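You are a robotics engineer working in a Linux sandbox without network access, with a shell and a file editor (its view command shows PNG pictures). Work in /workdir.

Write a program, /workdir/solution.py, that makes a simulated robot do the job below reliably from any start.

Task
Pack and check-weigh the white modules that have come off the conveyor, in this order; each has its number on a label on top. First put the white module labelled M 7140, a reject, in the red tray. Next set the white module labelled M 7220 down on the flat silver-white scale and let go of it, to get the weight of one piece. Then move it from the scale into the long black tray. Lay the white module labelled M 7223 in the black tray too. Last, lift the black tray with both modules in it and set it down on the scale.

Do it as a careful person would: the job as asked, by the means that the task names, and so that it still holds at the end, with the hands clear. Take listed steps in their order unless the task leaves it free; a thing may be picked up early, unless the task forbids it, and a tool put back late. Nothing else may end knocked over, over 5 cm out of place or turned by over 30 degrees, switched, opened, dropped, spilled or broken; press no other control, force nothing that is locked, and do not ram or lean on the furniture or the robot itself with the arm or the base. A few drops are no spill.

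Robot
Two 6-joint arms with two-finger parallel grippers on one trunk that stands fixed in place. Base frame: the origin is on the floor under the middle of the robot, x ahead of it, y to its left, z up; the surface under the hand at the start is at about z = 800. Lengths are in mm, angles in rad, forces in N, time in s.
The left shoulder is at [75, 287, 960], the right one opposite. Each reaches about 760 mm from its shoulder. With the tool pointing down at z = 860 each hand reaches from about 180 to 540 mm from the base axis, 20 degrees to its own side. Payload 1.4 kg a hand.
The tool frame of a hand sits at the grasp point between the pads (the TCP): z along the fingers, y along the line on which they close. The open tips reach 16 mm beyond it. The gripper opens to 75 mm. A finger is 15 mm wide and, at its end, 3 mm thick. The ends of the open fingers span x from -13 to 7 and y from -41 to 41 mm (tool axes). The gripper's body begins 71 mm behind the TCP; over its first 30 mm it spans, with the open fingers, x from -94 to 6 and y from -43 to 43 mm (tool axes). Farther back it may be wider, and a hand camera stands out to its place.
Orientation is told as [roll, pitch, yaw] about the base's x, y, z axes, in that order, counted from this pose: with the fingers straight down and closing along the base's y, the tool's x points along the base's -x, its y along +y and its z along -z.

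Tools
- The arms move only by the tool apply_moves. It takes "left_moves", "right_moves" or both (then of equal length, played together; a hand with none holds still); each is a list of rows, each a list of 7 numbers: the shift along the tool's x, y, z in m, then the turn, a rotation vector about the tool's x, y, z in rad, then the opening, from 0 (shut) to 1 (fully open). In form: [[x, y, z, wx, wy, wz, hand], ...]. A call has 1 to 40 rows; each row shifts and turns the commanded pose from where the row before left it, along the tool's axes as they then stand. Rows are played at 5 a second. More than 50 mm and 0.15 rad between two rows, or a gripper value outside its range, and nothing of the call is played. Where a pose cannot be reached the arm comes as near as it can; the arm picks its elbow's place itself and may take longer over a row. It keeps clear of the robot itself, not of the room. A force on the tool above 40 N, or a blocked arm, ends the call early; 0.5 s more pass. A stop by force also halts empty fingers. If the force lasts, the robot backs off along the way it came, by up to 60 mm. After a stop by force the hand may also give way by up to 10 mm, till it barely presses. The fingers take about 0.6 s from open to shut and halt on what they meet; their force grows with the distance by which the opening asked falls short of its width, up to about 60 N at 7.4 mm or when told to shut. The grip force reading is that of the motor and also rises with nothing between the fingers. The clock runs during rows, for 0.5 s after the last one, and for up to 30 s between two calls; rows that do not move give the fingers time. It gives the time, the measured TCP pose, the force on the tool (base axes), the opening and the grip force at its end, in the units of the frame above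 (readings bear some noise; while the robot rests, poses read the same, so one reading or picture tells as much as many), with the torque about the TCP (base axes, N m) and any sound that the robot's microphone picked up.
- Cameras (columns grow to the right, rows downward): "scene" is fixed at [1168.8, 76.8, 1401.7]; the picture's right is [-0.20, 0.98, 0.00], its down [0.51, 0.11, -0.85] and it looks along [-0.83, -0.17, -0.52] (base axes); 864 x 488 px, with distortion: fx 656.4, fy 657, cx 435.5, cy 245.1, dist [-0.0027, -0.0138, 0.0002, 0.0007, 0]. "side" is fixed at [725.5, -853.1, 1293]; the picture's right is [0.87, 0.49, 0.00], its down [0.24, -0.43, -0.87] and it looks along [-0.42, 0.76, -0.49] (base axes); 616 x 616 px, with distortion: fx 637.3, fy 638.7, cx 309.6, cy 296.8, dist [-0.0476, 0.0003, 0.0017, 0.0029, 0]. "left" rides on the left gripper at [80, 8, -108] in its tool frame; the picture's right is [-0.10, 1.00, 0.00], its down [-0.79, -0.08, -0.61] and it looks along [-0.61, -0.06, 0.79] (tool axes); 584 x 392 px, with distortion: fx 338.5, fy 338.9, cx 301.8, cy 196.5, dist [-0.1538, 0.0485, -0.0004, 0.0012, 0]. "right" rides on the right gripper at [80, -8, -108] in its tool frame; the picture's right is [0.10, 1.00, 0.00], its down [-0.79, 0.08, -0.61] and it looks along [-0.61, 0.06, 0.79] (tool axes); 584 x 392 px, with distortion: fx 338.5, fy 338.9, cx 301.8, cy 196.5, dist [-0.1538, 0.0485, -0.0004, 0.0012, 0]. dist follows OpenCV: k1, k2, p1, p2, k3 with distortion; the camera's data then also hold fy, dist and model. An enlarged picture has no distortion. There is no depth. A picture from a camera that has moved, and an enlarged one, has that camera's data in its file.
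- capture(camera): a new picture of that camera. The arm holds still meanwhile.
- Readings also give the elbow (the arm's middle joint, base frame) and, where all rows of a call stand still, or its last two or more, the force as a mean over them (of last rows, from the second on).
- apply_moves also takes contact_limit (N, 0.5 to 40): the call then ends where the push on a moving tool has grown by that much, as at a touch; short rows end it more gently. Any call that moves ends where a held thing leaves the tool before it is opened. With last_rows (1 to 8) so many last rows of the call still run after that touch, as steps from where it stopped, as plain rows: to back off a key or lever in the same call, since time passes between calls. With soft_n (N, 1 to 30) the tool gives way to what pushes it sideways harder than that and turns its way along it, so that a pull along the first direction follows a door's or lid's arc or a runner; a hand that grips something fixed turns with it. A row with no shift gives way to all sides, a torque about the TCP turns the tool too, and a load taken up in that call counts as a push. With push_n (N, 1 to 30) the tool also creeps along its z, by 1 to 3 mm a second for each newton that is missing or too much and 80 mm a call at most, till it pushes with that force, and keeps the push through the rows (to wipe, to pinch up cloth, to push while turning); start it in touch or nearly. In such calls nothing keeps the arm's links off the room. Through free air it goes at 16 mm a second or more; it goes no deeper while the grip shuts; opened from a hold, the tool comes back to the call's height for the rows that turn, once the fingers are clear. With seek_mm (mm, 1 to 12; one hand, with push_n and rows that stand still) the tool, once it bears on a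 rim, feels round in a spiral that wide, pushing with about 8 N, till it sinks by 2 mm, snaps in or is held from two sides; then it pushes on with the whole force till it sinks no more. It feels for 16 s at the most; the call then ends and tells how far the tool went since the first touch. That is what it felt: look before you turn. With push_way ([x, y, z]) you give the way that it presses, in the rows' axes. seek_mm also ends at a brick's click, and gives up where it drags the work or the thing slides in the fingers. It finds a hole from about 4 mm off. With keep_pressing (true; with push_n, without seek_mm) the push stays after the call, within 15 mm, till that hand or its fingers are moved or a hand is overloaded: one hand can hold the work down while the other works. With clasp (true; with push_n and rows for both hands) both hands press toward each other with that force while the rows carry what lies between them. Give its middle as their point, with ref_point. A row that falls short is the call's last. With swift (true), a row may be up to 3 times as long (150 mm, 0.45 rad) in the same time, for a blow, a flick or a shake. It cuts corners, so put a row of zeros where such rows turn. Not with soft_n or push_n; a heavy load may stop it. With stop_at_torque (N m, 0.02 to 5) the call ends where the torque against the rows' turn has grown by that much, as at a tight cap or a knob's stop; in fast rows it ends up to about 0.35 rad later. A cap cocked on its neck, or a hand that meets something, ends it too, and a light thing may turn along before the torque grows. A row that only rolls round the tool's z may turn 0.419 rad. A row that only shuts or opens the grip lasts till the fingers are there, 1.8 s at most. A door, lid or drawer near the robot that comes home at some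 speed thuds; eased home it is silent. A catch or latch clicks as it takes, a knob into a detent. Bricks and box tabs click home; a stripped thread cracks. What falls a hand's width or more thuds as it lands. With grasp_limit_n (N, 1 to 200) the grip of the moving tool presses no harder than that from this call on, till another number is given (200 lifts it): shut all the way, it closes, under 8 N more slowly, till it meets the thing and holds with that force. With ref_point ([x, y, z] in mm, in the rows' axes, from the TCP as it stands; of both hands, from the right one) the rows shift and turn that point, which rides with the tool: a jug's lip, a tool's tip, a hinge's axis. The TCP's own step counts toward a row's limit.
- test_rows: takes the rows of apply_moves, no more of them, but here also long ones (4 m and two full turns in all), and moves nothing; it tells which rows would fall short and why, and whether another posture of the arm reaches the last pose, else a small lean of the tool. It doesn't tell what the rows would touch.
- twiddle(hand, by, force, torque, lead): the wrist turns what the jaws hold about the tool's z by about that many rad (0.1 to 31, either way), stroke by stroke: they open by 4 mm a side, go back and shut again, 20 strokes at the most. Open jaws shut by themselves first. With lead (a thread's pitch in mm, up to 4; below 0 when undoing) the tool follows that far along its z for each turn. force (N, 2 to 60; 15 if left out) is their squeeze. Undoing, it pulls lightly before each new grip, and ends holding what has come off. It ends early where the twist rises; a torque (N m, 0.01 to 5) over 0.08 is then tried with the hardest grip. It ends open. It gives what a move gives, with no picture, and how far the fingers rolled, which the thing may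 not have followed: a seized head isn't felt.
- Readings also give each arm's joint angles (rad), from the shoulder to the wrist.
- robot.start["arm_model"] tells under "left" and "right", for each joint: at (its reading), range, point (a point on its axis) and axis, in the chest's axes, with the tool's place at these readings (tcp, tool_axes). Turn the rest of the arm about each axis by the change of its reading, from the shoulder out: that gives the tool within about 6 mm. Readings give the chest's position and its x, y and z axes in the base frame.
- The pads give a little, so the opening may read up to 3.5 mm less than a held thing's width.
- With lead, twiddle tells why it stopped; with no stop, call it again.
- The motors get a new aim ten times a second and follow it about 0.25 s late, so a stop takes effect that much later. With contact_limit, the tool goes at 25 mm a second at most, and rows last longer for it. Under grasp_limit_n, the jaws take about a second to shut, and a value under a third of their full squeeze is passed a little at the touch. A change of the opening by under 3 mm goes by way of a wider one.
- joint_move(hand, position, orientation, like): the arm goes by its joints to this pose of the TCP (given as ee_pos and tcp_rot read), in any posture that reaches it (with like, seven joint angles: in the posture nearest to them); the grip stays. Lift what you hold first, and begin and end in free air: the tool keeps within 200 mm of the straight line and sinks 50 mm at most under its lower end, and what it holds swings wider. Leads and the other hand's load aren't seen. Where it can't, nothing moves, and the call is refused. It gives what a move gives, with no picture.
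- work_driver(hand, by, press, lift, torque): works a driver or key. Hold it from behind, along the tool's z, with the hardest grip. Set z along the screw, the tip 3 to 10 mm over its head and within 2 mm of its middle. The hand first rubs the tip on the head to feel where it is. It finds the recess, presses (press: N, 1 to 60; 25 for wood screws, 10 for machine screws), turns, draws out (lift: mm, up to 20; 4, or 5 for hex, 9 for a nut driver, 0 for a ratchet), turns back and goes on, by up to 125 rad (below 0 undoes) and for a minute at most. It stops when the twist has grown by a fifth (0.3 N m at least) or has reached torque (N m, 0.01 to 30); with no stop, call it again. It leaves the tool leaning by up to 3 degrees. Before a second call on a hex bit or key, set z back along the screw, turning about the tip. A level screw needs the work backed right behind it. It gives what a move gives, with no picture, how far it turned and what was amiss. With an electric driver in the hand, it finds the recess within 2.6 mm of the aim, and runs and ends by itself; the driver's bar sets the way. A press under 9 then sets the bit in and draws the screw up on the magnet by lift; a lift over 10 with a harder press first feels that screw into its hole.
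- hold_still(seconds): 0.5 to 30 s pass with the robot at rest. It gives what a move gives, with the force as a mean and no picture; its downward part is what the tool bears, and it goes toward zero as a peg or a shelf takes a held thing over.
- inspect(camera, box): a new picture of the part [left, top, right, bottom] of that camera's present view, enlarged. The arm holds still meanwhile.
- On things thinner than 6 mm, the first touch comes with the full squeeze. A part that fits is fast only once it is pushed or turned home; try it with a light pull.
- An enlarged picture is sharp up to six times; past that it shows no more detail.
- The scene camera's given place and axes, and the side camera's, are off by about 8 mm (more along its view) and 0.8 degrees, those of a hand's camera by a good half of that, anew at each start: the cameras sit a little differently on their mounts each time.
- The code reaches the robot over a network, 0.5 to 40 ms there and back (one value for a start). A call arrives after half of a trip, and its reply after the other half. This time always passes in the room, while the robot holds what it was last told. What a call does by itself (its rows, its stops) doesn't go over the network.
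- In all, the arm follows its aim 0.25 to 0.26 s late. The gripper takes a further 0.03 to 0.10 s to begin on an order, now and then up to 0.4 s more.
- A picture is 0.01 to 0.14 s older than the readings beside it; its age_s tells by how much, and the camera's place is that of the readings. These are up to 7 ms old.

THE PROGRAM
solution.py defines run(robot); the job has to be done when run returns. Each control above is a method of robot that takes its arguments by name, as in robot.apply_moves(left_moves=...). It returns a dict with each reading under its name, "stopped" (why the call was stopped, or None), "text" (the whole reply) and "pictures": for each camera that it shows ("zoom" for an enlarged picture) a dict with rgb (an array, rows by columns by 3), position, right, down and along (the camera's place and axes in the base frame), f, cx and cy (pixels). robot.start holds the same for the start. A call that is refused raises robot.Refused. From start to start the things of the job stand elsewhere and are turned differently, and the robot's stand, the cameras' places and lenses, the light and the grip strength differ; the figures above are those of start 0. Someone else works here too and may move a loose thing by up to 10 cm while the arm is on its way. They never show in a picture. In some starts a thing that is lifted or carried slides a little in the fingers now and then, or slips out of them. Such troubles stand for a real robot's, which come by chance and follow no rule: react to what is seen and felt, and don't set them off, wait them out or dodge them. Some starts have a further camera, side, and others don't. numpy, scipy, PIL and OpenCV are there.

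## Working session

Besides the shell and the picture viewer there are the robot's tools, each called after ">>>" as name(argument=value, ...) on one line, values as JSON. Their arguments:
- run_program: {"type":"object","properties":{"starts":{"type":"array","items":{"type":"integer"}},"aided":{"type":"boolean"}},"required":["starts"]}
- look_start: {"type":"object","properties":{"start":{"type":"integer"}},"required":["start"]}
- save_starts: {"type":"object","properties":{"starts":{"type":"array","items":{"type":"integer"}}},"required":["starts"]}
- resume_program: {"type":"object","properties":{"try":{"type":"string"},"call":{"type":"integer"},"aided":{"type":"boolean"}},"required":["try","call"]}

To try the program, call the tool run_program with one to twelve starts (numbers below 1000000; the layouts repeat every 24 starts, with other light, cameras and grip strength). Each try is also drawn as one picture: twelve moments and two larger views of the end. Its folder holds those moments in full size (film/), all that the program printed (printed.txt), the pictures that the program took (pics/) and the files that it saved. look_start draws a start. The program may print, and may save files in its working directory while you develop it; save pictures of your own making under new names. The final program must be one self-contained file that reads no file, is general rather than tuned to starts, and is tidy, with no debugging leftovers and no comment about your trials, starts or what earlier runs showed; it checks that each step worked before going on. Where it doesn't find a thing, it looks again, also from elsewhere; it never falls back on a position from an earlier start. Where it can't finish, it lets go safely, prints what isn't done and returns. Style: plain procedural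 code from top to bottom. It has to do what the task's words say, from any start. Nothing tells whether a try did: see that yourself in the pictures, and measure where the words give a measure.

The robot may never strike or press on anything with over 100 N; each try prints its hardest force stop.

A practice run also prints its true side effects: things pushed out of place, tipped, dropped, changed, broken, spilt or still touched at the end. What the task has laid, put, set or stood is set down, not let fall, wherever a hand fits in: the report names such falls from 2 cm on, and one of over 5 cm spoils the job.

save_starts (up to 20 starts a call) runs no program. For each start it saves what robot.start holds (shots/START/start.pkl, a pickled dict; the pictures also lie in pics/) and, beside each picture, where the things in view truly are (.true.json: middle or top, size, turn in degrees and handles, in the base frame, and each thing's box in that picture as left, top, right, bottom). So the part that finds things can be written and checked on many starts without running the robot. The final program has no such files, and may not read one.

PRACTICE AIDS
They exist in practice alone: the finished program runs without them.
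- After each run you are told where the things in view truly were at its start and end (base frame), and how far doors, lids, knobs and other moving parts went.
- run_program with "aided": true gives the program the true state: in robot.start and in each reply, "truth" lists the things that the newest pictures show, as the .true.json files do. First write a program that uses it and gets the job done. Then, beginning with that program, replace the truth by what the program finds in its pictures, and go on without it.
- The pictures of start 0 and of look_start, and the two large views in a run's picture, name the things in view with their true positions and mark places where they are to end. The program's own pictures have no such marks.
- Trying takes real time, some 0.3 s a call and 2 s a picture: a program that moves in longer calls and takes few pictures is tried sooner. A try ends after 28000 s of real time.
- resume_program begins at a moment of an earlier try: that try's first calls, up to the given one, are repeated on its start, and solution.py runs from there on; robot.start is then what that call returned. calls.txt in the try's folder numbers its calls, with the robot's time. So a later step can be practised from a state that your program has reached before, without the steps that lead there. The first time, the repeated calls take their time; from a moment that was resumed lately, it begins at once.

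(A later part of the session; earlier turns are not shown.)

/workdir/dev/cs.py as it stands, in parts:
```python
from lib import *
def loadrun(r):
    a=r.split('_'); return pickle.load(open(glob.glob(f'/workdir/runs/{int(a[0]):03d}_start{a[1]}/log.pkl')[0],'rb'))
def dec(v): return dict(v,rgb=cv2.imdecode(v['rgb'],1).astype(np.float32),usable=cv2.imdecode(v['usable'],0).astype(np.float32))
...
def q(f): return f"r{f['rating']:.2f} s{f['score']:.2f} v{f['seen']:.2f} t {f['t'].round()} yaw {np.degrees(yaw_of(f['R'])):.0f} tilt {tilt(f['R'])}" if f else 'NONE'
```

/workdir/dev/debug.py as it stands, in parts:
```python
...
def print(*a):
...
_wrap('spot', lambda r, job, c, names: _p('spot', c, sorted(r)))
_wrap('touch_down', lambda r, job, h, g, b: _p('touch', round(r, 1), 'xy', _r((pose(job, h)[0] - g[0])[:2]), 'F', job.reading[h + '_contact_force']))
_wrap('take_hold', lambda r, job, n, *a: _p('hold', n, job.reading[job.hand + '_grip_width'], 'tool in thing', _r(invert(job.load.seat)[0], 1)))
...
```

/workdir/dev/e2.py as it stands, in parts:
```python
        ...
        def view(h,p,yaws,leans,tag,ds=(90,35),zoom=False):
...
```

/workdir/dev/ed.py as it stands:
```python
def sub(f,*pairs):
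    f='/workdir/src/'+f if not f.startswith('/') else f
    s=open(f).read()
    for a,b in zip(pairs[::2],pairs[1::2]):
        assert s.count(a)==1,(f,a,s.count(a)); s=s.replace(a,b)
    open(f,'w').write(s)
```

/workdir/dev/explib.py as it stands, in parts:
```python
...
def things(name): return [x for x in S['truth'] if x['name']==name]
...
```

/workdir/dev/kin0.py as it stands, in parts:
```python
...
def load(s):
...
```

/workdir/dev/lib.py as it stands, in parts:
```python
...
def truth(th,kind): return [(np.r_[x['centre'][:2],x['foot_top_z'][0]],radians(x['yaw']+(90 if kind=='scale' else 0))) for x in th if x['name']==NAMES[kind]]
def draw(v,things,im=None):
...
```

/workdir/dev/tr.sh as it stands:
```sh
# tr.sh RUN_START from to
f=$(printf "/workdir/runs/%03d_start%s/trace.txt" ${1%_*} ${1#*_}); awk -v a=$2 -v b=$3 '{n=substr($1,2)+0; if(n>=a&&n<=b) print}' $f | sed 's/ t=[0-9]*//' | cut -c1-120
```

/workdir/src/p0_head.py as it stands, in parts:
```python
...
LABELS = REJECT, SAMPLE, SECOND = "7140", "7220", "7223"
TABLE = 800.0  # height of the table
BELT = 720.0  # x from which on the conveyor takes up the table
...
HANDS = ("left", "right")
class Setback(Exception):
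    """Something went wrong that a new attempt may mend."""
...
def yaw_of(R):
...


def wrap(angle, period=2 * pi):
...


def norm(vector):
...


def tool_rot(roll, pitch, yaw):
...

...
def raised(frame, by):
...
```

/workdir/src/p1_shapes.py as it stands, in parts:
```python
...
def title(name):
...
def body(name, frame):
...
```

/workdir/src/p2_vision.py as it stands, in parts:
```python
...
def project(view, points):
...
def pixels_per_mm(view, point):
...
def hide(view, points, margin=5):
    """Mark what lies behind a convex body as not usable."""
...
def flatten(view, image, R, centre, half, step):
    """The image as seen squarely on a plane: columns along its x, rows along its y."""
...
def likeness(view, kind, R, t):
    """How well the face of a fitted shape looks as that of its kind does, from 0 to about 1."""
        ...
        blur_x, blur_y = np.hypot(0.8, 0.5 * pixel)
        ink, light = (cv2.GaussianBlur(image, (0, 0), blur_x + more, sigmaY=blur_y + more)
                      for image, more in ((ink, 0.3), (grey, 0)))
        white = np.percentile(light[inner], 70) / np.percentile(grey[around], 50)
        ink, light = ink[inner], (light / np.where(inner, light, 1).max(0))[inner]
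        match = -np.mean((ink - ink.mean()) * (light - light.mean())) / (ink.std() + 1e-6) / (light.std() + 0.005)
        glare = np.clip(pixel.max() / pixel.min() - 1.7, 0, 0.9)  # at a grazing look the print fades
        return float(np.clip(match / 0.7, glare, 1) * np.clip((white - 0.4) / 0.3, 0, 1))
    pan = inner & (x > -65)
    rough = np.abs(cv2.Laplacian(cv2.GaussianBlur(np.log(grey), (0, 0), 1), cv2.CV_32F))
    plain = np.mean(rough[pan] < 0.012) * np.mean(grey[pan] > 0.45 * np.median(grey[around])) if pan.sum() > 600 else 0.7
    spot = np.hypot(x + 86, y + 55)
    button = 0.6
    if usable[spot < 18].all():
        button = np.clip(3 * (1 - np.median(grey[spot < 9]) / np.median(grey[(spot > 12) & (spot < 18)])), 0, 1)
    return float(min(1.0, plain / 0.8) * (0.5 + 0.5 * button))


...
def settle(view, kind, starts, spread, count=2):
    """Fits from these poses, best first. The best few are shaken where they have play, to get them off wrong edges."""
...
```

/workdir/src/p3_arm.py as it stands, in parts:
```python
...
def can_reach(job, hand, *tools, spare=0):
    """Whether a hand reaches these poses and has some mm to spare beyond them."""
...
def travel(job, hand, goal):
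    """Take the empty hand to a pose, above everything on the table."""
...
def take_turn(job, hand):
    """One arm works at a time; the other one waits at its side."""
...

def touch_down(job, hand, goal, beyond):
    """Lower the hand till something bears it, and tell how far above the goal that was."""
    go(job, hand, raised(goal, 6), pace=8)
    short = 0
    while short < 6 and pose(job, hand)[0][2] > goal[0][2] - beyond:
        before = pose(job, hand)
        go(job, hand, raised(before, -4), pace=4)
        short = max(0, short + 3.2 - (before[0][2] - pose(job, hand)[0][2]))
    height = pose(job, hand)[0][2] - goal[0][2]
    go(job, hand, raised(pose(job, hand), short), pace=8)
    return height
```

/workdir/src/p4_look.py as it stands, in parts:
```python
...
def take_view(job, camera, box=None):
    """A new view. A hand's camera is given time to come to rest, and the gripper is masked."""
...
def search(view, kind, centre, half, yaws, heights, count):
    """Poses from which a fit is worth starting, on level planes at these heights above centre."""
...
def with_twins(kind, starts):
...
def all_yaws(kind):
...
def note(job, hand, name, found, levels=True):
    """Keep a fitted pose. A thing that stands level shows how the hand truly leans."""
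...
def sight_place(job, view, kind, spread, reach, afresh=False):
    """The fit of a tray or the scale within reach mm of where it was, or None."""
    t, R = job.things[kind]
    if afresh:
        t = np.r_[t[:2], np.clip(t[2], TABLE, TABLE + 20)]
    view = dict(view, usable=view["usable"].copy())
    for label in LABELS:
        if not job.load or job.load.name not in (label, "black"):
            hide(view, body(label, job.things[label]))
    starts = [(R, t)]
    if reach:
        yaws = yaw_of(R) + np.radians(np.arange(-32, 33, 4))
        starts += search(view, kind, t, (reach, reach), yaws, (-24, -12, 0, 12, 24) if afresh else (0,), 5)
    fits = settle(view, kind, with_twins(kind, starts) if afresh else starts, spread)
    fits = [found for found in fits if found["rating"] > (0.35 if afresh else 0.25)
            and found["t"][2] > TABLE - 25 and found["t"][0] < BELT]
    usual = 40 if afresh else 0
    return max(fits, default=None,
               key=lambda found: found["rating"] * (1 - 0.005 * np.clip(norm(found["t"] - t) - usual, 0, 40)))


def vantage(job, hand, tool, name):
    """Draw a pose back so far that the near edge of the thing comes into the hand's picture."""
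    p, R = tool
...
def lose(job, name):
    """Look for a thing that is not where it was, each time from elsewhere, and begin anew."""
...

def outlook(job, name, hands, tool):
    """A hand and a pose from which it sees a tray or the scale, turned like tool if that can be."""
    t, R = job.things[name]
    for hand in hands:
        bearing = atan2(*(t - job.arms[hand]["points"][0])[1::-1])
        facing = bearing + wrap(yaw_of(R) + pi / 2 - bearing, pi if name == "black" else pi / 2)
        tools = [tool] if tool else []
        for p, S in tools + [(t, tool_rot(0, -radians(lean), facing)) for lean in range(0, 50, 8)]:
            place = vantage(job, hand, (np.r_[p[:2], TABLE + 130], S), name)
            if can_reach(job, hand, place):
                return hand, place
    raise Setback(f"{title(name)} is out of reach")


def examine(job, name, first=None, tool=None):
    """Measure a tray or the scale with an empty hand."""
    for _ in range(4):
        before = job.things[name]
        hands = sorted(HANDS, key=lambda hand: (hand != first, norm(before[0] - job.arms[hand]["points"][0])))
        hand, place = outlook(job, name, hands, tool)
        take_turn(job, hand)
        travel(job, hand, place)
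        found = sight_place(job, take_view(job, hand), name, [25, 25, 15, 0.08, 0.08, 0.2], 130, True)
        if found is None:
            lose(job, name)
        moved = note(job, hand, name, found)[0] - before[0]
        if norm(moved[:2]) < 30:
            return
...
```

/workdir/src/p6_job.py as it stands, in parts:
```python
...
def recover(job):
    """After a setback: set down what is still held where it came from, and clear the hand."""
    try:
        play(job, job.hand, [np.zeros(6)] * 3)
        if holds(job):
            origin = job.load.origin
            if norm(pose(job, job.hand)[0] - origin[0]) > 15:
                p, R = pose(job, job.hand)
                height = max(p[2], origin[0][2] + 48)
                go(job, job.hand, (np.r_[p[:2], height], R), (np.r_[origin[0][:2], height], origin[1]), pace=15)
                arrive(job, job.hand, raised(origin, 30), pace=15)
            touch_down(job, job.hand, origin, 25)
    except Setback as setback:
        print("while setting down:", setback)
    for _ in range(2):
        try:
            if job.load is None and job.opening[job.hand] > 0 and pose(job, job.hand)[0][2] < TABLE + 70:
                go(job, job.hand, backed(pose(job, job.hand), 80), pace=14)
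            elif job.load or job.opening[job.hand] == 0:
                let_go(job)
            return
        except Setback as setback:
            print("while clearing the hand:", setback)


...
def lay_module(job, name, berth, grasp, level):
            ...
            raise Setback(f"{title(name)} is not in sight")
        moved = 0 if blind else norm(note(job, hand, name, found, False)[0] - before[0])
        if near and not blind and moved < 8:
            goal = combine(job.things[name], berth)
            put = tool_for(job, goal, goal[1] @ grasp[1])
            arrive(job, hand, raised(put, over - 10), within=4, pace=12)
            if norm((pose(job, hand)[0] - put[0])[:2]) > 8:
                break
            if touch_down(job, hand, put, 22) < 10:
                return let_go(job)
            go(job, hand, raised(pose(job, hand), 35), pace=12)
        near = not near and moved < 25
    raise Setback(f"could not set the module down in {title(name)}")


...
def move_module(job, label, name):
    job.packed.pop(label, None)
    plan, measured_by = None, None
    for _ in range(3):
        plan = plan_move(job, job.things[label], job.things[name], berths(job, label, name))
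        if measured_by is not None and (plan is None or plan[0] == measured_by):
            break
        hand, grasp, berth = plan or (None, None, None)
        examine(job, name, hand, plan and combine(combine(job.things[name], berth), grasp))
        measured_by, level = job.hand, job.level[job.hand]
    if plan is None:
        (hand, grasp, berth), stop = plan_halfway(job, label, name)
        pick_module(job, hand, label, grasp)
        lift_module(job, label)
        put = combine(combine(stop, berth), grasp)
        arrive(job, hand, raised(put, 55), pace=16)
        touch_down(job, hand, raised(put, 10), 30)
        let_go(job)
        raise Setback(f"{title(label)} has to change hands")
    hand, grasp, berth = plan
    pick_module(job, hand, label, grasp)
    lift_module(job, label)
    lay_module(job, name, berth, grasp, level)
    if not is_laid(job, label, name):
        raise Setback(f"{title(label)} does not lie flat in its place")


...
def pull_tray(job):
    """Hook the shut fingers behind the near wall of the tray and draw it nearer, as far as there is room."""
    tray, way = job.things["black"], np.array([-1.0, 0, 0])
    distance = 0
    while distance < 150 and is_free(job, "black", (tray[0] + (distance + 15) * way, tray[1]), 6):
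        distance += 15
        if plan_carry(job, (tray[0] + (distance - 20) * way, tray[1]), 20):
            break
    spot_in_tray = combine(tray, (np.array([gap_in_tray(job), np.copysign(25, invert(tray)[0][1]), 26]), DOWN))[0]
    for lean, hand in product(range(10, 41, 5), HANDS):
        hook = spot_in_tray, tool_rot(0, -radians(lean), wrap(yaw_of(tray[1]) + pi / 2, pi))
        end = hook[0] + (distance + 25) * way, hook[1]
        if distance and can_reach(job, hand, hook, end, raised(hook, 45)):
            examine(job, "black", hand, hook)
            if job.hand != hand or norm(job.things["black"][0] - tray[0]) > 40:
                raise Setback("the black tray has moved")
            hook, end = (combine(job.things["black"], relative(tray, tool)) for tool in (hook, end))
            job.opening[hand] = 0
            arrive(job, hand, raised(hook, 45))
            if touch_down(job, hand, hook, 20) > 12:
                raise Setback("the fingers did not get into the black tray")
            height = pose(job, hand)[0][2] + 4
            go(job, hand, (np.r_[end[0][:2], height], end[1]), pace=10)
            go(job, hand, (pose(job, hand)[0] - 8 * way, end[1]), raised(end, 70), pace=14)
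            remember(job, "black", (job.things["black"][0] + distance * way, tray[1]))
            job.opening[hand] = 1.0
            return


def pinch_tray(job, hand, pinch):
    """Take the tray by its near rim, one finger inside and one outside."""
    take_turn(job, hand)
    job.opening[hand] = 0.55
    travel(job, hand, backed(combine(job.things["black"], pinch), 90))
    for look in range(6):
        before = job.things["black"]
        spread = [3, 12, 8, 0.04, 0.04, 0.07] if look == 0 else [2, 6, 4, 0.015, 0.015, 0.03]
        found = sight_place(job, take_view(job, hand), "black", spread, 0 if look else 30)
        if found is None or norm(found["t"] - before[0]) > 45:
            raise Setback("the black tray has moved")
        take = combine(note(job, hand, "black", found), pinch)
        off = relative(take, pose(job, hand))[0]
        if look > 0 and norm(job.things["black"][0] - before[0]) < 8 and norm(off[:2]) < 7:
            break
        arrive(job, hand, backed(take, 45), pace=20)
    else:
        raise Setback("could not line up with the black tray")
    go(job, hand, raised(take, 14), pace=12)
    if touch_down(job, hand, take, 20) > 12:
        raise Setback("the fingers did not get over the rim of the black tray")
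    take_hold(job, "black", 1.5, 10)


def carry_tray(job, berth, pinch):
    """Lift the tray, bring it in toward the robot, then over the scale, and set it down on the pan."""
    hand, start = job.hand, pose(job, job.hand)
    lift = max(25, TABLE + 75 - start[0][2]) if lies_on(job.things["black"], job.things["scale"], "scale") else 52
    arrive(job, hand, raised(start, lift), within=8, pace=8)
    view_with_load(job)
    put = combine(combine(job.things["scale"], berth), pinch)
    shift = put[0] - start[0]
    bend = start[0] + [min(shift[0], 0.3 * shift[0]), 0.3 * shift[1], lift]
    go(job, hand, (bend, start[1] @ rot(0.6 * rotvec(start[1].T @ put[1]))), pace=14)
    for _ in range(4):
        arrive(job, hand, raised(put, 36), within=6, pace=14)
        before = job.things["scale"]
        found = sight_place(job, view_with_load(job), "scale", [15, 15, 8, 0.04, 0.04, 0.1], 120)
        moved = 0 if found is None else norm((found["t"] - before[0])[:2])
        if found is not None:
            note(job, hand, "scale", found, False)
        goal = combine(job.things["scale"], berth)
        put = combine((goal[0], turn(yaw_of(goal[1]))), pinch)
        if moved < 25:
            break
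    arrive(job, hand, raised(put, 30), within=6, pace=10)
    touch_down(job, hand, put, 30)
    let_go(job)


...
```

View /workdir/pics/a.png

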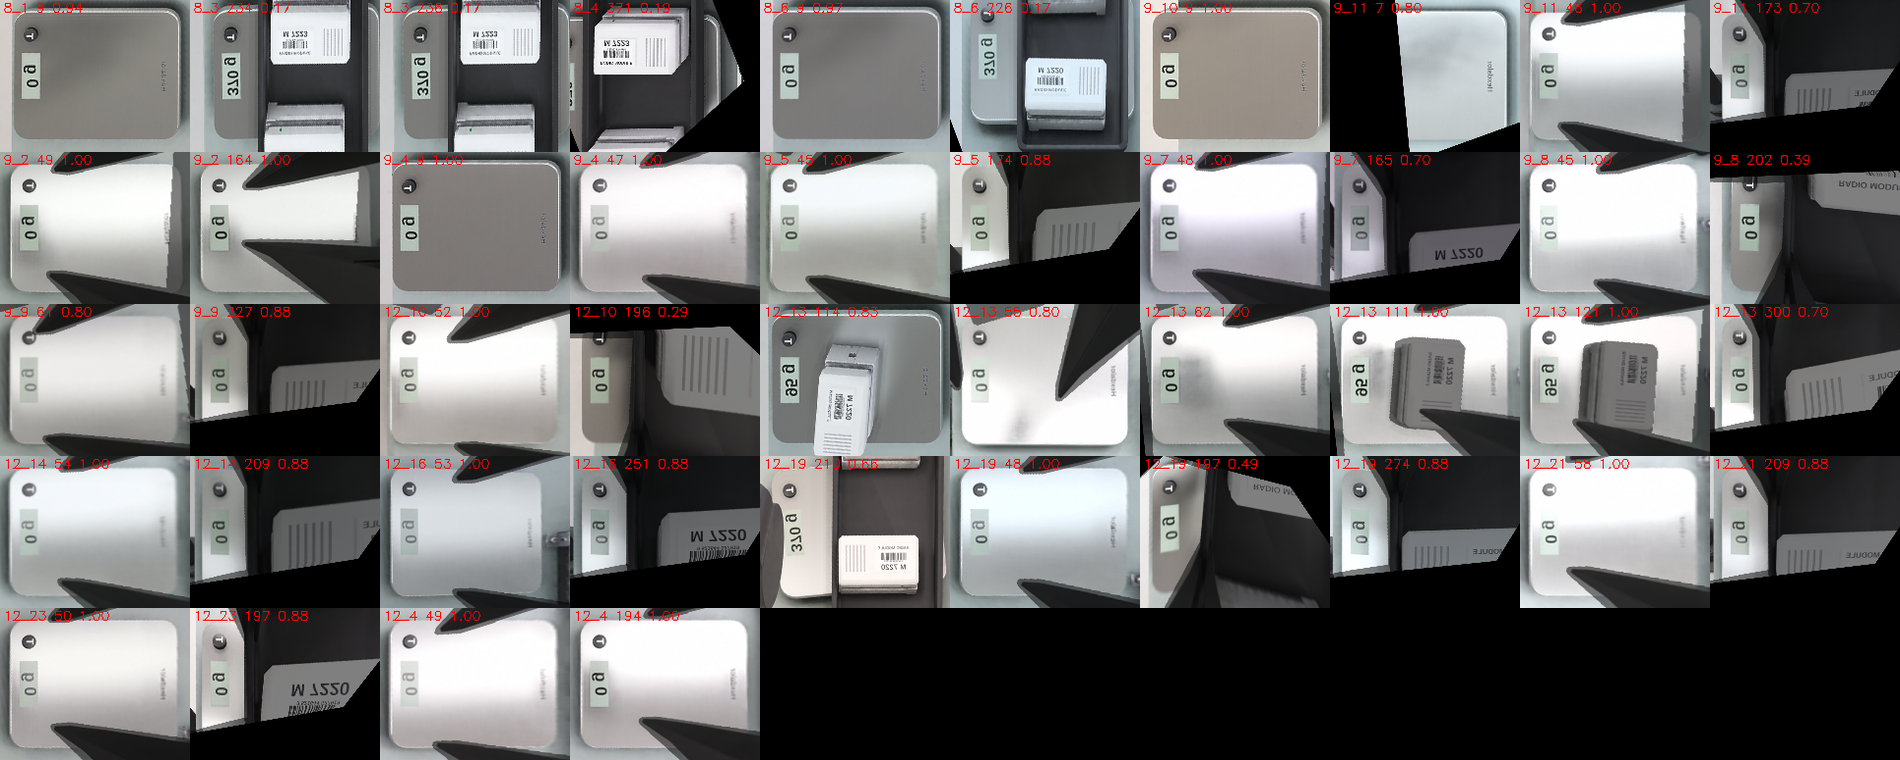

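```bash
cd /workdir/dev; cat > d5.py <<'E'
from cs import *
O=pickle.load(open('scalecand.pkl','rb'))
def right(f,T): return norm((f['t']-T[0])[:2])<40 and abs(wrap(yaw_of(f['R'])-T[1]))<.2
def feats(view,R,t):
    a,b=110,85; step=2.0
    plane = (R, t + 18 * R[:, 2], (a + 24, b + 24), step)
    smooth = cv2.GaussianBlur(view["rgb"], (0, 0), max(0.3, 0.8 * pixels_per_mm(view, t)))
    face = flatten(view, smooth, *plane) + 1
    usable = flatten(view, view["usable"], *plane) > 0.99
    grey = face.mean(2)
    y, x = (np.indices(grey.shape).T - (np.array(grey.shape) - 1) / 2).T * step
    green=np.log(face[...,1]/grey)
    d=np.maximum(np.abs(x+86)-12,np.abs(y)-30)
    disp,ring_=usable&(d<-1),usable&(d>2)&(d<10)
    g=np.median(green[disp])-np.percentile(green[ring_],70) if min(disp.sum(),ring_.sum())>100 else np.nan
    spot = np.hypot(x + 86, y + 55)
    bt=1-np.percentile(grey[spot<10],25)/np.median(grey[(spot>12)&(spot<18)]) if usable[spot<16].all() else np.nan
    return g,bt
rows=[]
for r,n,tag,v,T,F in O:
    v=dec(v); G=[f for f in F if right(f,T)]; best=max(G,key=lambda f:f['score']*f['seen']**.3) if G else None
    for f in F:
        if f['score']<.35 or (right(f,T) and f is not best): continue
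        rows.append((tag,right(f,T),f['score'],f['seen'],*feats(v,f['R'],f['t']),r,n))
for tag in sorted({r[0] for r in rows}):
    for ok in (True,False):
        A=np.array([r[2:6] for r in rows if r[0]==tag and r[1]==ok])
        if len(A): print(tag,ok,len(A),'score',np.percentile(A[:,0],[5,50,95]).round(2),'green',np.nanpercentile(A[:,2],[0,10,50,90,100]).round(3),'nan',np.isnan(A[:,2]).sum(),'button',np.nanpercentile(A[:,3],[0,10,50,90,100]).round(2),'nan',np.isnan(A[:,3]).sum())
E
python3 d5.py 2>&1 | grep -v -i warn
```

```text
  return _nanquantile_unchecked(
hand7 True 34 score [0.71 0.84 0.88] green [-0.029 -0.017  0.014  0.029  0.035] nan 30 button [nan nan nan nan nan] nan 34
hand7 False 748 score [0.37 0.51 0.85] green [-0.023 -0.013 -0.001  0.004  0.009] nan 512 button [-0.03  0.    0.09  0.46  0.55] nan 696
handA True 41 score [0.69 0.75 0.81] green [0.008 0.015 0.031 0.037 0.043] nan 0 button [0.42 0.55 0.6  0.65 0.67] nan 3
handA False 435 score [0.36 0.44 0.66] green [-0.029 -0.012 -0.002  0.002  0.02 ] nan 71 button [-0.02  0.    0.02  0.26  0.49] nan 230
handL True 17 score [0.83 0.89 0.91] green [0.021 0.021 0.021 0.021 0.021] nan 16 button [nan nan nan nan nan] nan 17
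handL False 360 score [0.37 0.47 0.7 ] green [-0.019 -0.007 -0.     0.003  0.013] nan 122 button [-0.04 -0.    0.05  0.15  0.54] nan 270
handb True 15 score [0.57 0.74 0.8 ] green [-0.006  0.024  0.032  0.037  0.046] nan 0 button [0.32 0.49 0.55 0.56 0.57] nan 2
handb False 350 score [0.38 0.56 0.83] green [-0.043 -0.018 -0.002 -0.     0.027] nan 236 button [-0.64 -0.    0.16  0.37  0.56] nan 235
scenec True 22 score [0.59 0.86 0.89] green [0.004 0.014 0.023 0.03  0.032] nan 0 button [0.14 0.39 0.45 0.5  0.5 ] nan 0
scenec False 146 score [0.37 0.46 0.72] green [-0.028 -0.007 -0.002  0.003  0.016] nan 3 button [-0.39 -0.    0.    0.39  0.65] nan 8
scenei True 31 score [0.5  0.8  0.88] green [-0.018 -0.006  0.029  0.039  0.044] nan 1 button [-0.31  0.08  0.48  0.55  0.64] nan 1
scenei False 256 score [0.36 0.5  0.72] green [-0.035 -0.011 -0.001  0.002  0.037] nan 3 button [-0.26 -0.    0.02  0.42  0.68] nan 22
sidec True 4 score [0.73 0.75 0.78] green [0.016 0.017 0.019 0.02  0.02 ] nan 0 button [0.42 0.45 0.53 0.56 0.56] nan 0
sidec False 31 score [0.36 0.52 0.65] green [-0.017 -0.009 -0.001  0.003  0.018] nan 0 button [-0.05  0.    0.01  0.7   0.79] nan 0
sidei True 1 score [0.58 0.58 0.58] green [-0.023 -0.023 -0.023 -0.023 -0.023] nan 0 button [-0.01 -0.01 -0.01 -0.01 -0.01] nan 0
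sidei False 18 score [0.46 0.53 0.63] green [-0.014 -0.009 -0.001  0.001  0.003] nan 0 button [-0.06  0.01  0.15  0.46  0.58] nan 0
```

```bash
cd /workdir/dev; python3 - <<'E'
from ed import sub
sub('p2_vision.py','''    pan = inner & (x > -65)
    rough = np.abs(cv2.Laplacian(cv2.GaussianBlur(np.log(grey), (0, 0), 1), cv2.CV_32F))
    plain = np.mean(rough[pan] < 0.012) * np.mean(grey[pan] > 0.45 * np.median(grey[around])) if pan.sum() > 600 else 0.7
    spot = np.hypot(x + 86, y + 55)
    button = 0.6
    if usable[spot < 18].all():
        button = np.clip(3 * (1 - np.median(grey[spot < 9]) / np.median(grey[(spot > 12) & (spot < 18)])), 0, 1)
    return float(min(1.0, plain / 0.8) * (0.5 + 0.5 * button))
''','''    # The scale is told by its greenish display and its dark button.
    marks = []
    for apart, shade, enough in [
            (np.maximum(np.abs(x + 86) - 12, np.abs(y) - 30), np.log(face[..., 1] / grey), 0.015),
            (np.hypot(x + 86, y + 55) - 10, -np.log(grey), 0.5)]:
        mark, pan = usable & (apart < -1), usable & (apart > 2) & (apart < 9)
        in_view = mark.sum() > 0.5 * np.sum(apart < -1) and pan.sum() > 30
        marks.append((np.percentile(shade[mark], 70) - np.percentile(shade[pan], 70)) / enough if in_view else 0.7)
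    return float(0.25 + 0.75 * np.clip(marks, 0, 1).mean())
''')
E
cat > d6.py <<'E'
from cs import *
O=pickle.load(open('scalecand.pkl','rb'))
def right(f,T): return norm((f['t']-T[0])[:2])<40 and abs(wrap(yaw_of(f['R'])-T[1]))<.2
rows=[]
for r,n,tag,v,T,F in O:
    v=dec(v)
    for f in F: f['rating']=f['score']*f['seen']**.3*likeness(v,'scale',f['R'],f['t']) if f['score']>.2 else 0
    a=max([f['rating'] for f in F if right(f,T)],default=0); b=max([f['rating'] for f in F if not right(f,T)],default=0)
    rows.append((tag,a,b))
    if tag not in('hand7','handL') and (a<.45 or a<b+.1): print(r,n,tag,round(a,2),round(b,2))
for tag in sorted({r[0] for r in rows}):
    A=np.array([r[1:] for r in rows if r[0]==tag]); print(tag,len(A),'true',np.percentile(A[:,0],[0,10,50]).round(2),'false',np.percentile(A[:,1],[50,90,100]).round(2))
E
python3 d6.py
```

```text
8_1 188 scenei 0 0.27
8_1 191 scenei 0 0.42
8_3 234 scenei 0.14 0.28
8_3 235 scenei 0.13 0.27
8_3 236 scenei 0.16 0.27
8_3 240 scenei 0 0.49
8_4 368 scenei 0 0.73
8_4 371 scenei 0.28 0.58
8_6 226 sidei 0.23 0.3
9_2 11 sidec 0.77 0.67
9_2 194 handb 0.45 0.38
9_8 3 scenec 0.39 0.36
9_8 202 handb 0.23 0.44
12_13 3 scenec 0.35 0.53
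12_13 9 scenei 0.37 0.64
12_19 219 sidei 0 0.3
12_19 197 handb 0.39 0.39
hand7 35 true [0.   0.43 0.46] false [0.44 0.46 0.47]
handA 41 true [0.51 0.61 0.68] false [0.29 0.38 0.45]
handL 17 true [0.47 0.48 0.52] false [0.42 0.47 0.51]
handb 15 true [0.23 0.41 0.56] false [0.39 0.43 0.44]
scenec 22 true [0.35 0.55 0.86] false [0.32 0.46 0.53]
scenei 35 true [0.   0.05 0.76] false [0.31 0.46 0.73]
sidec 4 true [0.73 0.73 0.75] false [0.35 0.63 0.67]
sidei 2 true [0.   0.02 0.11] false [0.3 0.3 0.3]
```

```bash
cd /workdir/dev; cat > d7.py <<'E'
from cs import *
O=pickle.load(open('scalecand.pkl','rb')); ims=[]
def right(f,T): return norm((f['t']-T[0])[:2])<40 and abs(wrap(yaw_of(f['R'])-T[1]))<.2
for r,n,tag,v,T,F in O:
    if f'{r}:{n}' not in sys.argv: continue
    v=dec(v)
    for f in F: f['rating']=f['score']*f['seen']**.3*likeness(v,'scale',f['R'],f['t']) if f['score']>.2 else 0
    F.sort(key=lambda f:-f['rating'])
    for f in F[:3]: print(r,n,q(f),(f['t']-T[0]).round())
    im=draw(v,[('scale',F[0])])
    if tag[-1]=='c':
        u=project(v,T[0]).astype(int); im=im[max(u[1]-70,0):u[1]+70,max(u[0]-100,0):u[0]+100]
    ims.append(im)
mos(ims,'../pics/a.png',3,600)
E
python3 d7.py 12_13:9 12_13:3 8_4:368 9_2:11 9_8:202 9_8:3
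```

```text
8_4 368 r0.73 s0.73 v1.00 t [504. 476. 799.] yaw 1 tilt [-0.6  0.5] [-26.  33.  -1.]
8_4 368 r0.32 s0.51 v1.00 t [508. 557. 795.] yaw -89 tilt [ 0.  -0.3] [-22. 114.  -5.]
8_4 368 r0.26 s0.65 v1.00 t [532. 438. 805.] yaw -88 tilt [-0.8  1.3] [ 2. -5.  5.]
9_2 11 r0.77 s0.77 v1.00 t [479. 278. 795.] yaw 0 tilt [-0.5 -0.1] [ -1. -22.  -5.]
9_2 11 r0.67 s0.67 v1.00 t [482. 236. 805.] yaw -4 tilt [ 0.2 -0.4] [  2. -64.   5.]
9_2 11 r0.54 s0.54 v1.00 t [501. 247. 797.] yaw 90 tilt [-0.5  0.2] [ 21. -53.  -3.]
9_8 3 r0.39 s0.59 v0.83 t [473. 286. 793.] yaw -1 tilt [ 0.2 -0. ] [-7.  5. -7.]
9_8 3 r0.36 s0.54 v0.58 t [518. 287. 797.] yaw 180 tilt [0.1 0.1] [38.  6. -3.]
9_8 3 r0.27 s0.57 v0.75 t [473. 287. 794.] yaw 179 tilt [0.2 0. ] [-7.  6. -6.]
9_8 202 r0.44 s0.89 v0.22 t [576. 414. 822.] yaw -89 tilt [ 0.4 -0.2] [ 96. 133.  22.]
9_8 202 r0.39 s0.81 v0.20 t [593. 412. 801.] yaw 0 tilt [ 0.1 -0.2] [113. 131.   1.]
9_8 202 r0.38 s0.78 v0.21 t [554. 393. 820.] yaw 3 tilt [ 1.4 -0.1] [ 74. 112.  20.]
12_13 3 r0.53 s0.78 v1.00 t [458. 281. 802.] yaw 1 tilt [-0.4  0.2] [-22.  51.   2.]
12_13 3 r0.35 s0.54 v1.00 t [465. 248. 807.] yaw 0 tilt [0.1 0.5] [-15.  18.   7.]
12_13 3 r0.33 s0.51 v1.00 t [430. 256. 800.] yaw 89 tilt [ 0.2 -0.1] [-50.  26.   0.]
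12_13 9 r0.64 s0.78 v1.00 t [463. 274. 805.] yaw 1 tilt [-0.2  0.3] [-17.  44.   5.]
12_13 9 r0.37 s0.56 v1.00 t [466. 243. 809.] yaw 1 tilt [0.  0.3] [-14.  13.   9.]
12_13 9 r0.32 s0.51 v1.00 t [428. 261. 798.] yaw 91 tilt [-0.3  0.1] [-52.  31.  -2.]
```

View /workdir/pics/a.png

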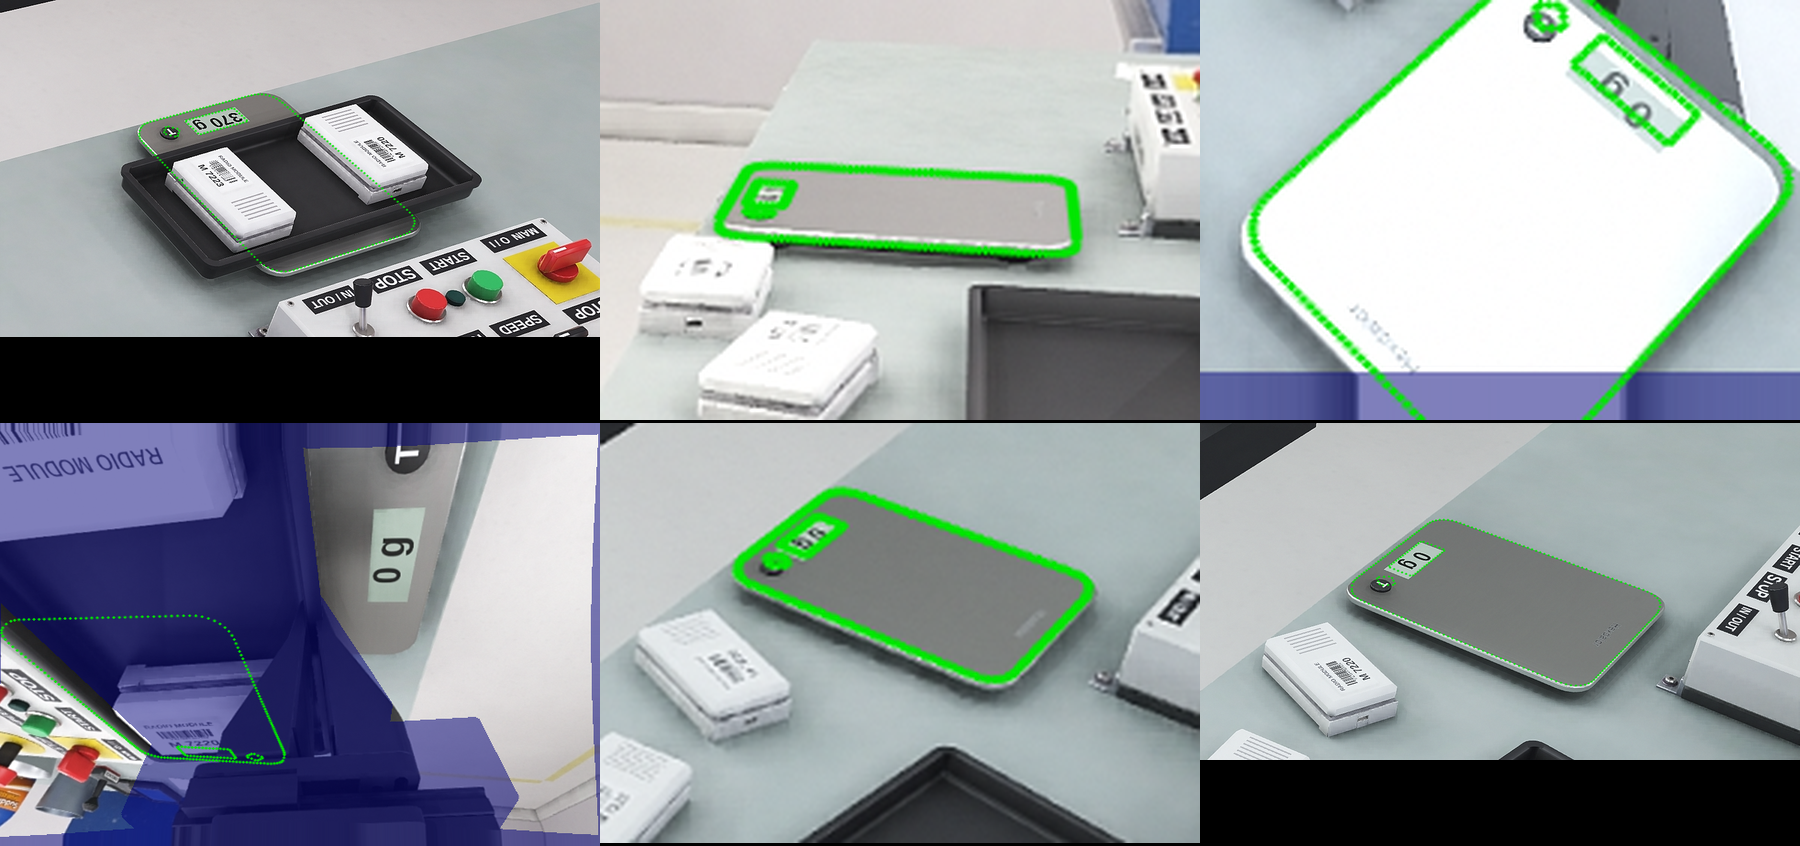

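```bash
cd /workdir/dev; cat > d8.py <<'E'
from cs import *
runs=[f"{int(d.split('/')[-2][:3])}_{d.split('/')[-2].split('start')[1]}" for d in sorted(glob.glob('/workdir/runs/*/log.pkl')) if int(d.split('/')[-2][:3]) in (9,12)]
A=[]
for r in runs:
    D=loadrun(r)
    for n,k,v,a in D['cases']:
        if k!='place' or a[-1] is None or isinstance(a[1],tuple): continue
        f=a[-1]; kind=a[0]
        th=[c[2]['truth'] for c in D['calls'][:n] if c[2].get('truth') and truth(c[2]['truth'],kind)]
        T=truth(th[-1],kind)[0]
        z=v['p'][2]-(v['p']-f['t'])@f['R'][:,2]
        A.append((z-T[0][2],f['rating'],len(a[2])>2,r,n,kind,norm((f['t']-a[1].things[kind][0]))))
for fresh in (True,False):
    B=sorted(x for x in A if x[2]==fresh); print(len(B),np.percentile([x[0] for x in B],[0,2,10,50,90,98,100]).round())
    for x in B[:4]+B[-8:]: print('  ',round(x[0]),round(x[1],2),*x[3:6])
print('far shifts'); 
for x in A:
    if x[6]>35 and not x[2]: print('  ',round(x[6]),round(x[1],2),*x[3:6])
E
python3 d8.py
```

```text
173 [-212. -203.  -75.    1.   11.   35.   60.]
   -212 0.49 9_4 181 black
   -208 0.43 9_4 198 black
   -205 0.41 9_4 192 black
   -203 0.47 9_4 190 black
   18 0.6 9_2 157 black
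   20 0.66 9_2 159 black
   23 0.62 9_5 136 black
   24 0.71 9_2 85 black
   44 0.37 12_13 62 scale
   44 0.36 12_13 65 scale
   55 0.5 12_16 97 black
   60 0.44 12_13 58 scale
266 [-15.  -8.  -4.   3.  10.  26.  59.]
   -15 0.37 12_16 141 black
   -12 0.46 12_16 127 black
   -12 0.41 12_16 123 black
   -8 0.27 12_16 72 scale
   23 0.49 9_2 104 black
   25 0.56 9_2 121 black
   27 0.55 9_2 173 black
   27 0.53 9_2 176 black
   47 0.4 12_13 87 scale
   53 0.38 12_13 93 scale
   53 0.36 12_13 90 scale
   59 0.35 12_13 108 scale
far shifts
   46 0.4 12_13 87 scale
```

```bash
cd /workdir/dev; sh tr.sh 12_19 244 300; python3 - <<'E'
from ed import sub
sub('p4_look.py','''    view = dict(view, usable=view["usable"].copy())
    for label in LABELS:
        if not job.load or job.load.name not in (label, "black"):
            hide(view, body(label, job.things[label]))
    starts = [(R, t)]
    if reach:
        yaws = yaw_of(R) + np.radians(np.arange(-32, 33, 4))
        starts += search(view, kind, t, (reach, reach), yaws, (-24, -12, 0, 12, 24) if afresh else (0,), 5)
    fits = settle(view, kind, with_twins(kind, starts) if afresh else starts, spread)
    fits = [found for found in fits if found["rating"] > (0.35 if afresh else 0.25)
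            and found["t"][2] > TABLE - 25 and found["t"][0] < BELT]
    usual = 40 if afresh else 0
    return max(fits, default=None,
               key=lambda found: found["rating"] * (1 - 0.005 * np.clip(norm(found["t"] - t) - usual, 0, 40)))
''','''    view = dict(view, usable=view["usable"].copy())
    for name in LABELS + (("black",) if kind == "scale" else ()):
        if not job.load or job.load.name not in (name, "black"):
            hide(view, body(name, job.things[name]))
    starts = [(R, t)]
    if reach:
        yaws = all_yaws(kind) if afresh and kind == "scale" else yaw_of(R) + np.radians(np.arange(-32, 33, 4))
        starts += search(view, kind, t, (reach, reach), yaws, (-24, -12, 0, 12, 24) if afresh else (0,), 5)
    best, best_credit = None, 0
    for found in settle(view, kind, with_twins(kind, starts) if afresh else starts, spread):
        height = view["p"][2] - (view["p"] - found["t"]) @ found["R"][:, 2] - TABLE
        strayed = norm(found["t"] - t) - (40 if afresh else 0)
        least = 0.45 if strayed > 50 else 0.35 if afresh else 0.22  # what seems to have moved must be seen clearly
        credit = found["rating"] * (1 - 0.005 * np.clip(strayed, 0, 40))
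        if found["rating"] > least and credit > best_credit and -25 < height < 50 and found["t"][0] < BELT:
            best, best_credit = found, credit
    return best
''','''def outlook(job, name, hands, tool):
    """A hand and a pose from which it sees a tray or the scale, turned like tool if that can be."""
    t, R = job.things[name]
    for hand in hands:
        bearing = atan2(*(t - job.arms[hand]["points"][0])[1::-1])
        facing = bearing + wrap(yaw_of(R) + pi / 2 - bearing, pi if name == "black" else pi / 2)
        tools = [tool] if tool else []
        for p, S in tools + [(t, tool_rot(0, -radians(lean), facing)) for lean in range(0, 50, 8)]:
            place = vantage(job, hand, (np.r_[p[:2], TABLE + 130], S), name)
            if can_reach(job, hand, place):
                return hand, place
    raise Setback(f"{title(name)} is out of reach")


def examine(job, name, first=None, tool=None):
    """Measure a tray or the scale with an empty hand."""
    for _ in range(4):
        before = job.things[name]
        hands = sorted(HANDS, key=lambda hand: (hand != first, norm(before[0] - job.arms[hand]["points"][0])))
        hand, place = outlook(job, name, hands, tool)
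        take_turn(job, hand)
        travel(job, hand, place)
        found = sight_place(job, take_view(job, hand), name, [25, 25, 15, 0.08, 0.08, 0.2], 130, True)
        if found is None:
            lose(job, name)
        moved = note(job, hand, name, found)[0] - before[0]
''','''def outlooks(job, name, first, tool):
    """Hands and poses from which they see a tray or the scale; the first hand leads, turned like tool if it can be."""
    t, R = job.things[name]
    choices = []
    for hand in sorted(HANDS, key=lambda hand: (hand != first, norm(t - job.arms[hand]["points"][0]))):
        bearing = atan2(*(t - job.arms[hand]["points"][0])[1::-1])
        facing = bearing + wrap(yaw_of(R) + pi / 2 - bearing, pi if name == "black" else pi / 2)
        leans = [(t, tool_rot(0, -radians(lean), facing)) for lean in range(0, 50, 8)]
        for tools in [[tool], leans] if tool and hand == first else [leans]:
            places = [vantage(job, hand, (np.r_[p[:2], TABLE + 130], S), name) for p, S in tools]
            choices += [(hand, place) for place in places if can_reach(job, hand, place)][:1]
    return choices


def examine(job, name, first=None, tool=None):
    """Measure a tray or the scale with an empty hand, if need be from several places."""
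    misses = 0
    for _ in range(5):
        before, choices = job.things[name], outlooks(job, name, first, tool)
        if misses >= len(choices):
            break
        hand, place = choices[misses]
        take_turn(job, hand)
        travel(job, hand, place)
        found = sight_place(job, take_view(job, hand), name, [25, 25, 15, 0.08, 0.08, 0.2], 130, True)
        if found is None:
            misses += 1
            continue
        moved = note(job, hand, name, found)[0] - before[0]
''')
sub('p3_arm.py','def touch_down(job, hand, goal, beyond):','def touch_down(job, hand, goal):','goal[0][2] - beyond:','goal[0][2] - 60:')
sub('p6_job.py','touch_down(job, job.hand, origin, 25)','touch_down(job, job.hand, origin)','touch_down(job, hand, put, 22)','touch_down(job, hand, put)','touch_down(job, hand, raised(put, 10), 30)','touch_down(job, hand, raised(put, 10))','touch_down(job, hand, hook, 20)','touch_down(job, hand, hook)','touch_down(job, hand, take, 20)','touch_down(job, hand, take)','touch_down(job, hand, put, 30)','touch_down(job, hand, put)')
sub('/workdir/dev/debug.py',"lambda r, job, h, g, b:","lambda r, job, h, g:")
E
time python3 bp.py scale 9_2 9_5 9_7 9_8 9_9 9_10 9_11 12_4 12_10 12_13 12_14 12_16 12_19 12_21 12_23
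```

```text
[246] place scale r0.49 s0.68 v0.64 tilt [0.3, 3.7] shift [-3, 4, -5]
[246]    -> scale [487, 160, 799] 0 err [7, 3, -1]
[249] place black r0.73 s0.74 v0.63 tilt [-0.6, -3.5] shift [9, 0, 6]
[249]    -> black [514, 155, 821] 96 err [-3, 5, 3]
[249] PINCH left lean 12 [-9, 64, 22]
[252] place black r0.84 s0.86 v0.52 tilt [0.5, -0.9] shift [1, 1, 0]
[252]    -> black [513, 155, 820] 95 err [-4, 5, 2]
[256] place black r0.81 s0.86 v0.50 tilt [0.0, 0.3] shift [0, 0, -2]
[256]    -> black [514, 155, 818] 95 err [-3, 5, 0]
[265] touch -6.6 xy [1, -1] F [1.6, -0.1, 3.8]
[266] hold black 3.9 tool in thing [-10.3, 62.9, 16.3]
[270] seat [-10.3, 62.9, 16.3] lean 12.6 w 3.9 z 870.2
[274] seat [-10.3, 62.9, 16.3] lean 12.6 w 3.9 z 874.5
[274] place scale r0.50 s0.76 v0.39 tilt [-0.3, -0.8] shift [-5, -1, -3]
[274]    -> scale [482, 159, 796] -1 err [2, 2, -4]
[283] touch -2.0 xy [6, 0] F [-1.9, 0.6, -1.1]
[283]    -> black [504, 160, 818] 89 err [-2, 7, 0]
[288] place black r0.73 s0.73 v0.80 tilt [-0.4, 0.5] shift [1, -3, 1]
[288]    -> black [506, 158, 820] 90 err [-3, 5, 2]
[291] module 7220 r0.82 s0.84 v0.92 tilt [-0.6, -0.1]
[291]    -> 7220 [497, 225, 819] 179 err [0, 1, -3]
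[291] place black r0.77 s0.76 v0.68 tilt [-0.0, -0.4] shift [0, -2, 1]
[291]    -> black [507, 156, 821] 90 err [-2, 3, 3]
[294] module 7223 r0.81 s0.87 v0.79 tilt [0.9, 2.8]
[294]    -> 7223 [498, 66, 818] -1 err [2, 6, -4]
[294] place black r0.59 s0.71 v0.42 tilt [0.0, 0.0] shift [-2, 2, 0]
[294]    -> black [504, 158, 821] 89 err [-5, 5, 3]
[294] ### done: set the black tray on the scale
12_10 196 scale 120 r0.53 s0.80 v0.38 t [453. 335. 796.] yaw 1 tilt [ 0.9 -0.8] err [ 4.  5. -4.] 1 | was r0.30 [  5. -17.  -5.]
12_13 52 scale 130 r0.68 s0.76 v0.68 t [478. 218. 803.] yaw -5 tilt [-1.  -2.3] err [ -2. -12.   3.] -5 | was r0.43 [-35. -45. -22.]
12_13 55 scale 130 r0.70 s0.75 v0.78 t [480. 215. 801.] yaw -5 tilt [-1.9 -1.1] err [ -0. -15.   1.] -5 | was r0.38 [ 11. -36.  19.]
12_13 58 scale 130 r0.61 s0.77 v0.67 t [478. 227. 799.] yaw -5 tilt [-0.1  0.6] err [-2. -3. -1.] -5 | was r0.44 [ -5. -13.  58.]
12_13 62 scale 130 r0.76 s0.83 v0.74 t [482. 219. 797.] yaw -5 tilt [-1.4 -0.6] err [  2. -11.  -3.] -5 | was r0.37 [-32. -50.  48.]
12_13 65 scale 130 r0.77 s0.81 v0.86 t [482. 217. 795.] yaw -5 tilt [-0.7  1.2] err [  2. -13.  -5.] -5 | was r0.36 [-39. -59.  45.]
12_13 87 scale 120 r0.41 s0.83 v0.22 t [473. 205. 847.] yaw 85 tilt [ 0.1 -0. ] err [ -7. -25.  47.] 85 | was r0.40 [ -7. -25.  47.]
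12_13 90 scale 120 NONE None | was r0.36 [ -7. -22.  52.]
12_13 93 scale 0 NONE None | was r0.38 [ -5. -22.  52.]
12_13 108 scale 20 NONE None | was r0.35 [ -5. -33.  59.]
12_13 111 scale 130 r0.77 s0.82 v0.82 t [481. 224. 796.] yaw -5 tilt [-0.   0.7] err [ 1. -6. -4.] -5 | was None
12_16 72 scale 120 r0.30 s0.46 v0.33 t [474. 270. 792.] yaw 5 tilt [ 0. -0.] err [-6.  5. -8.] 5 | was r0.27 [-6.  5. -8.]
12_16 76 scale 0 r0.28 s0.56 v0.25 t [474. 265. 794.] yaw 5 tilt [-0.1 -0. ] err [-6.  0. -6.] 5 | was r0.29 [-6.  0. -6.]
12_19 197 scale 120 r0.25 s0.49 v0.50 t [461. 189. 801.] yaw -6 tilt [0.2 0.6] err [-19.  32.   1.] -6 | was None
103 cases; ratings afresh [0.51 0.6  0.64 0.68] other [0.   0.25 0.44 0.51]
real	1m3.106s
user	2m1.725s
sys	0m1.492s
```

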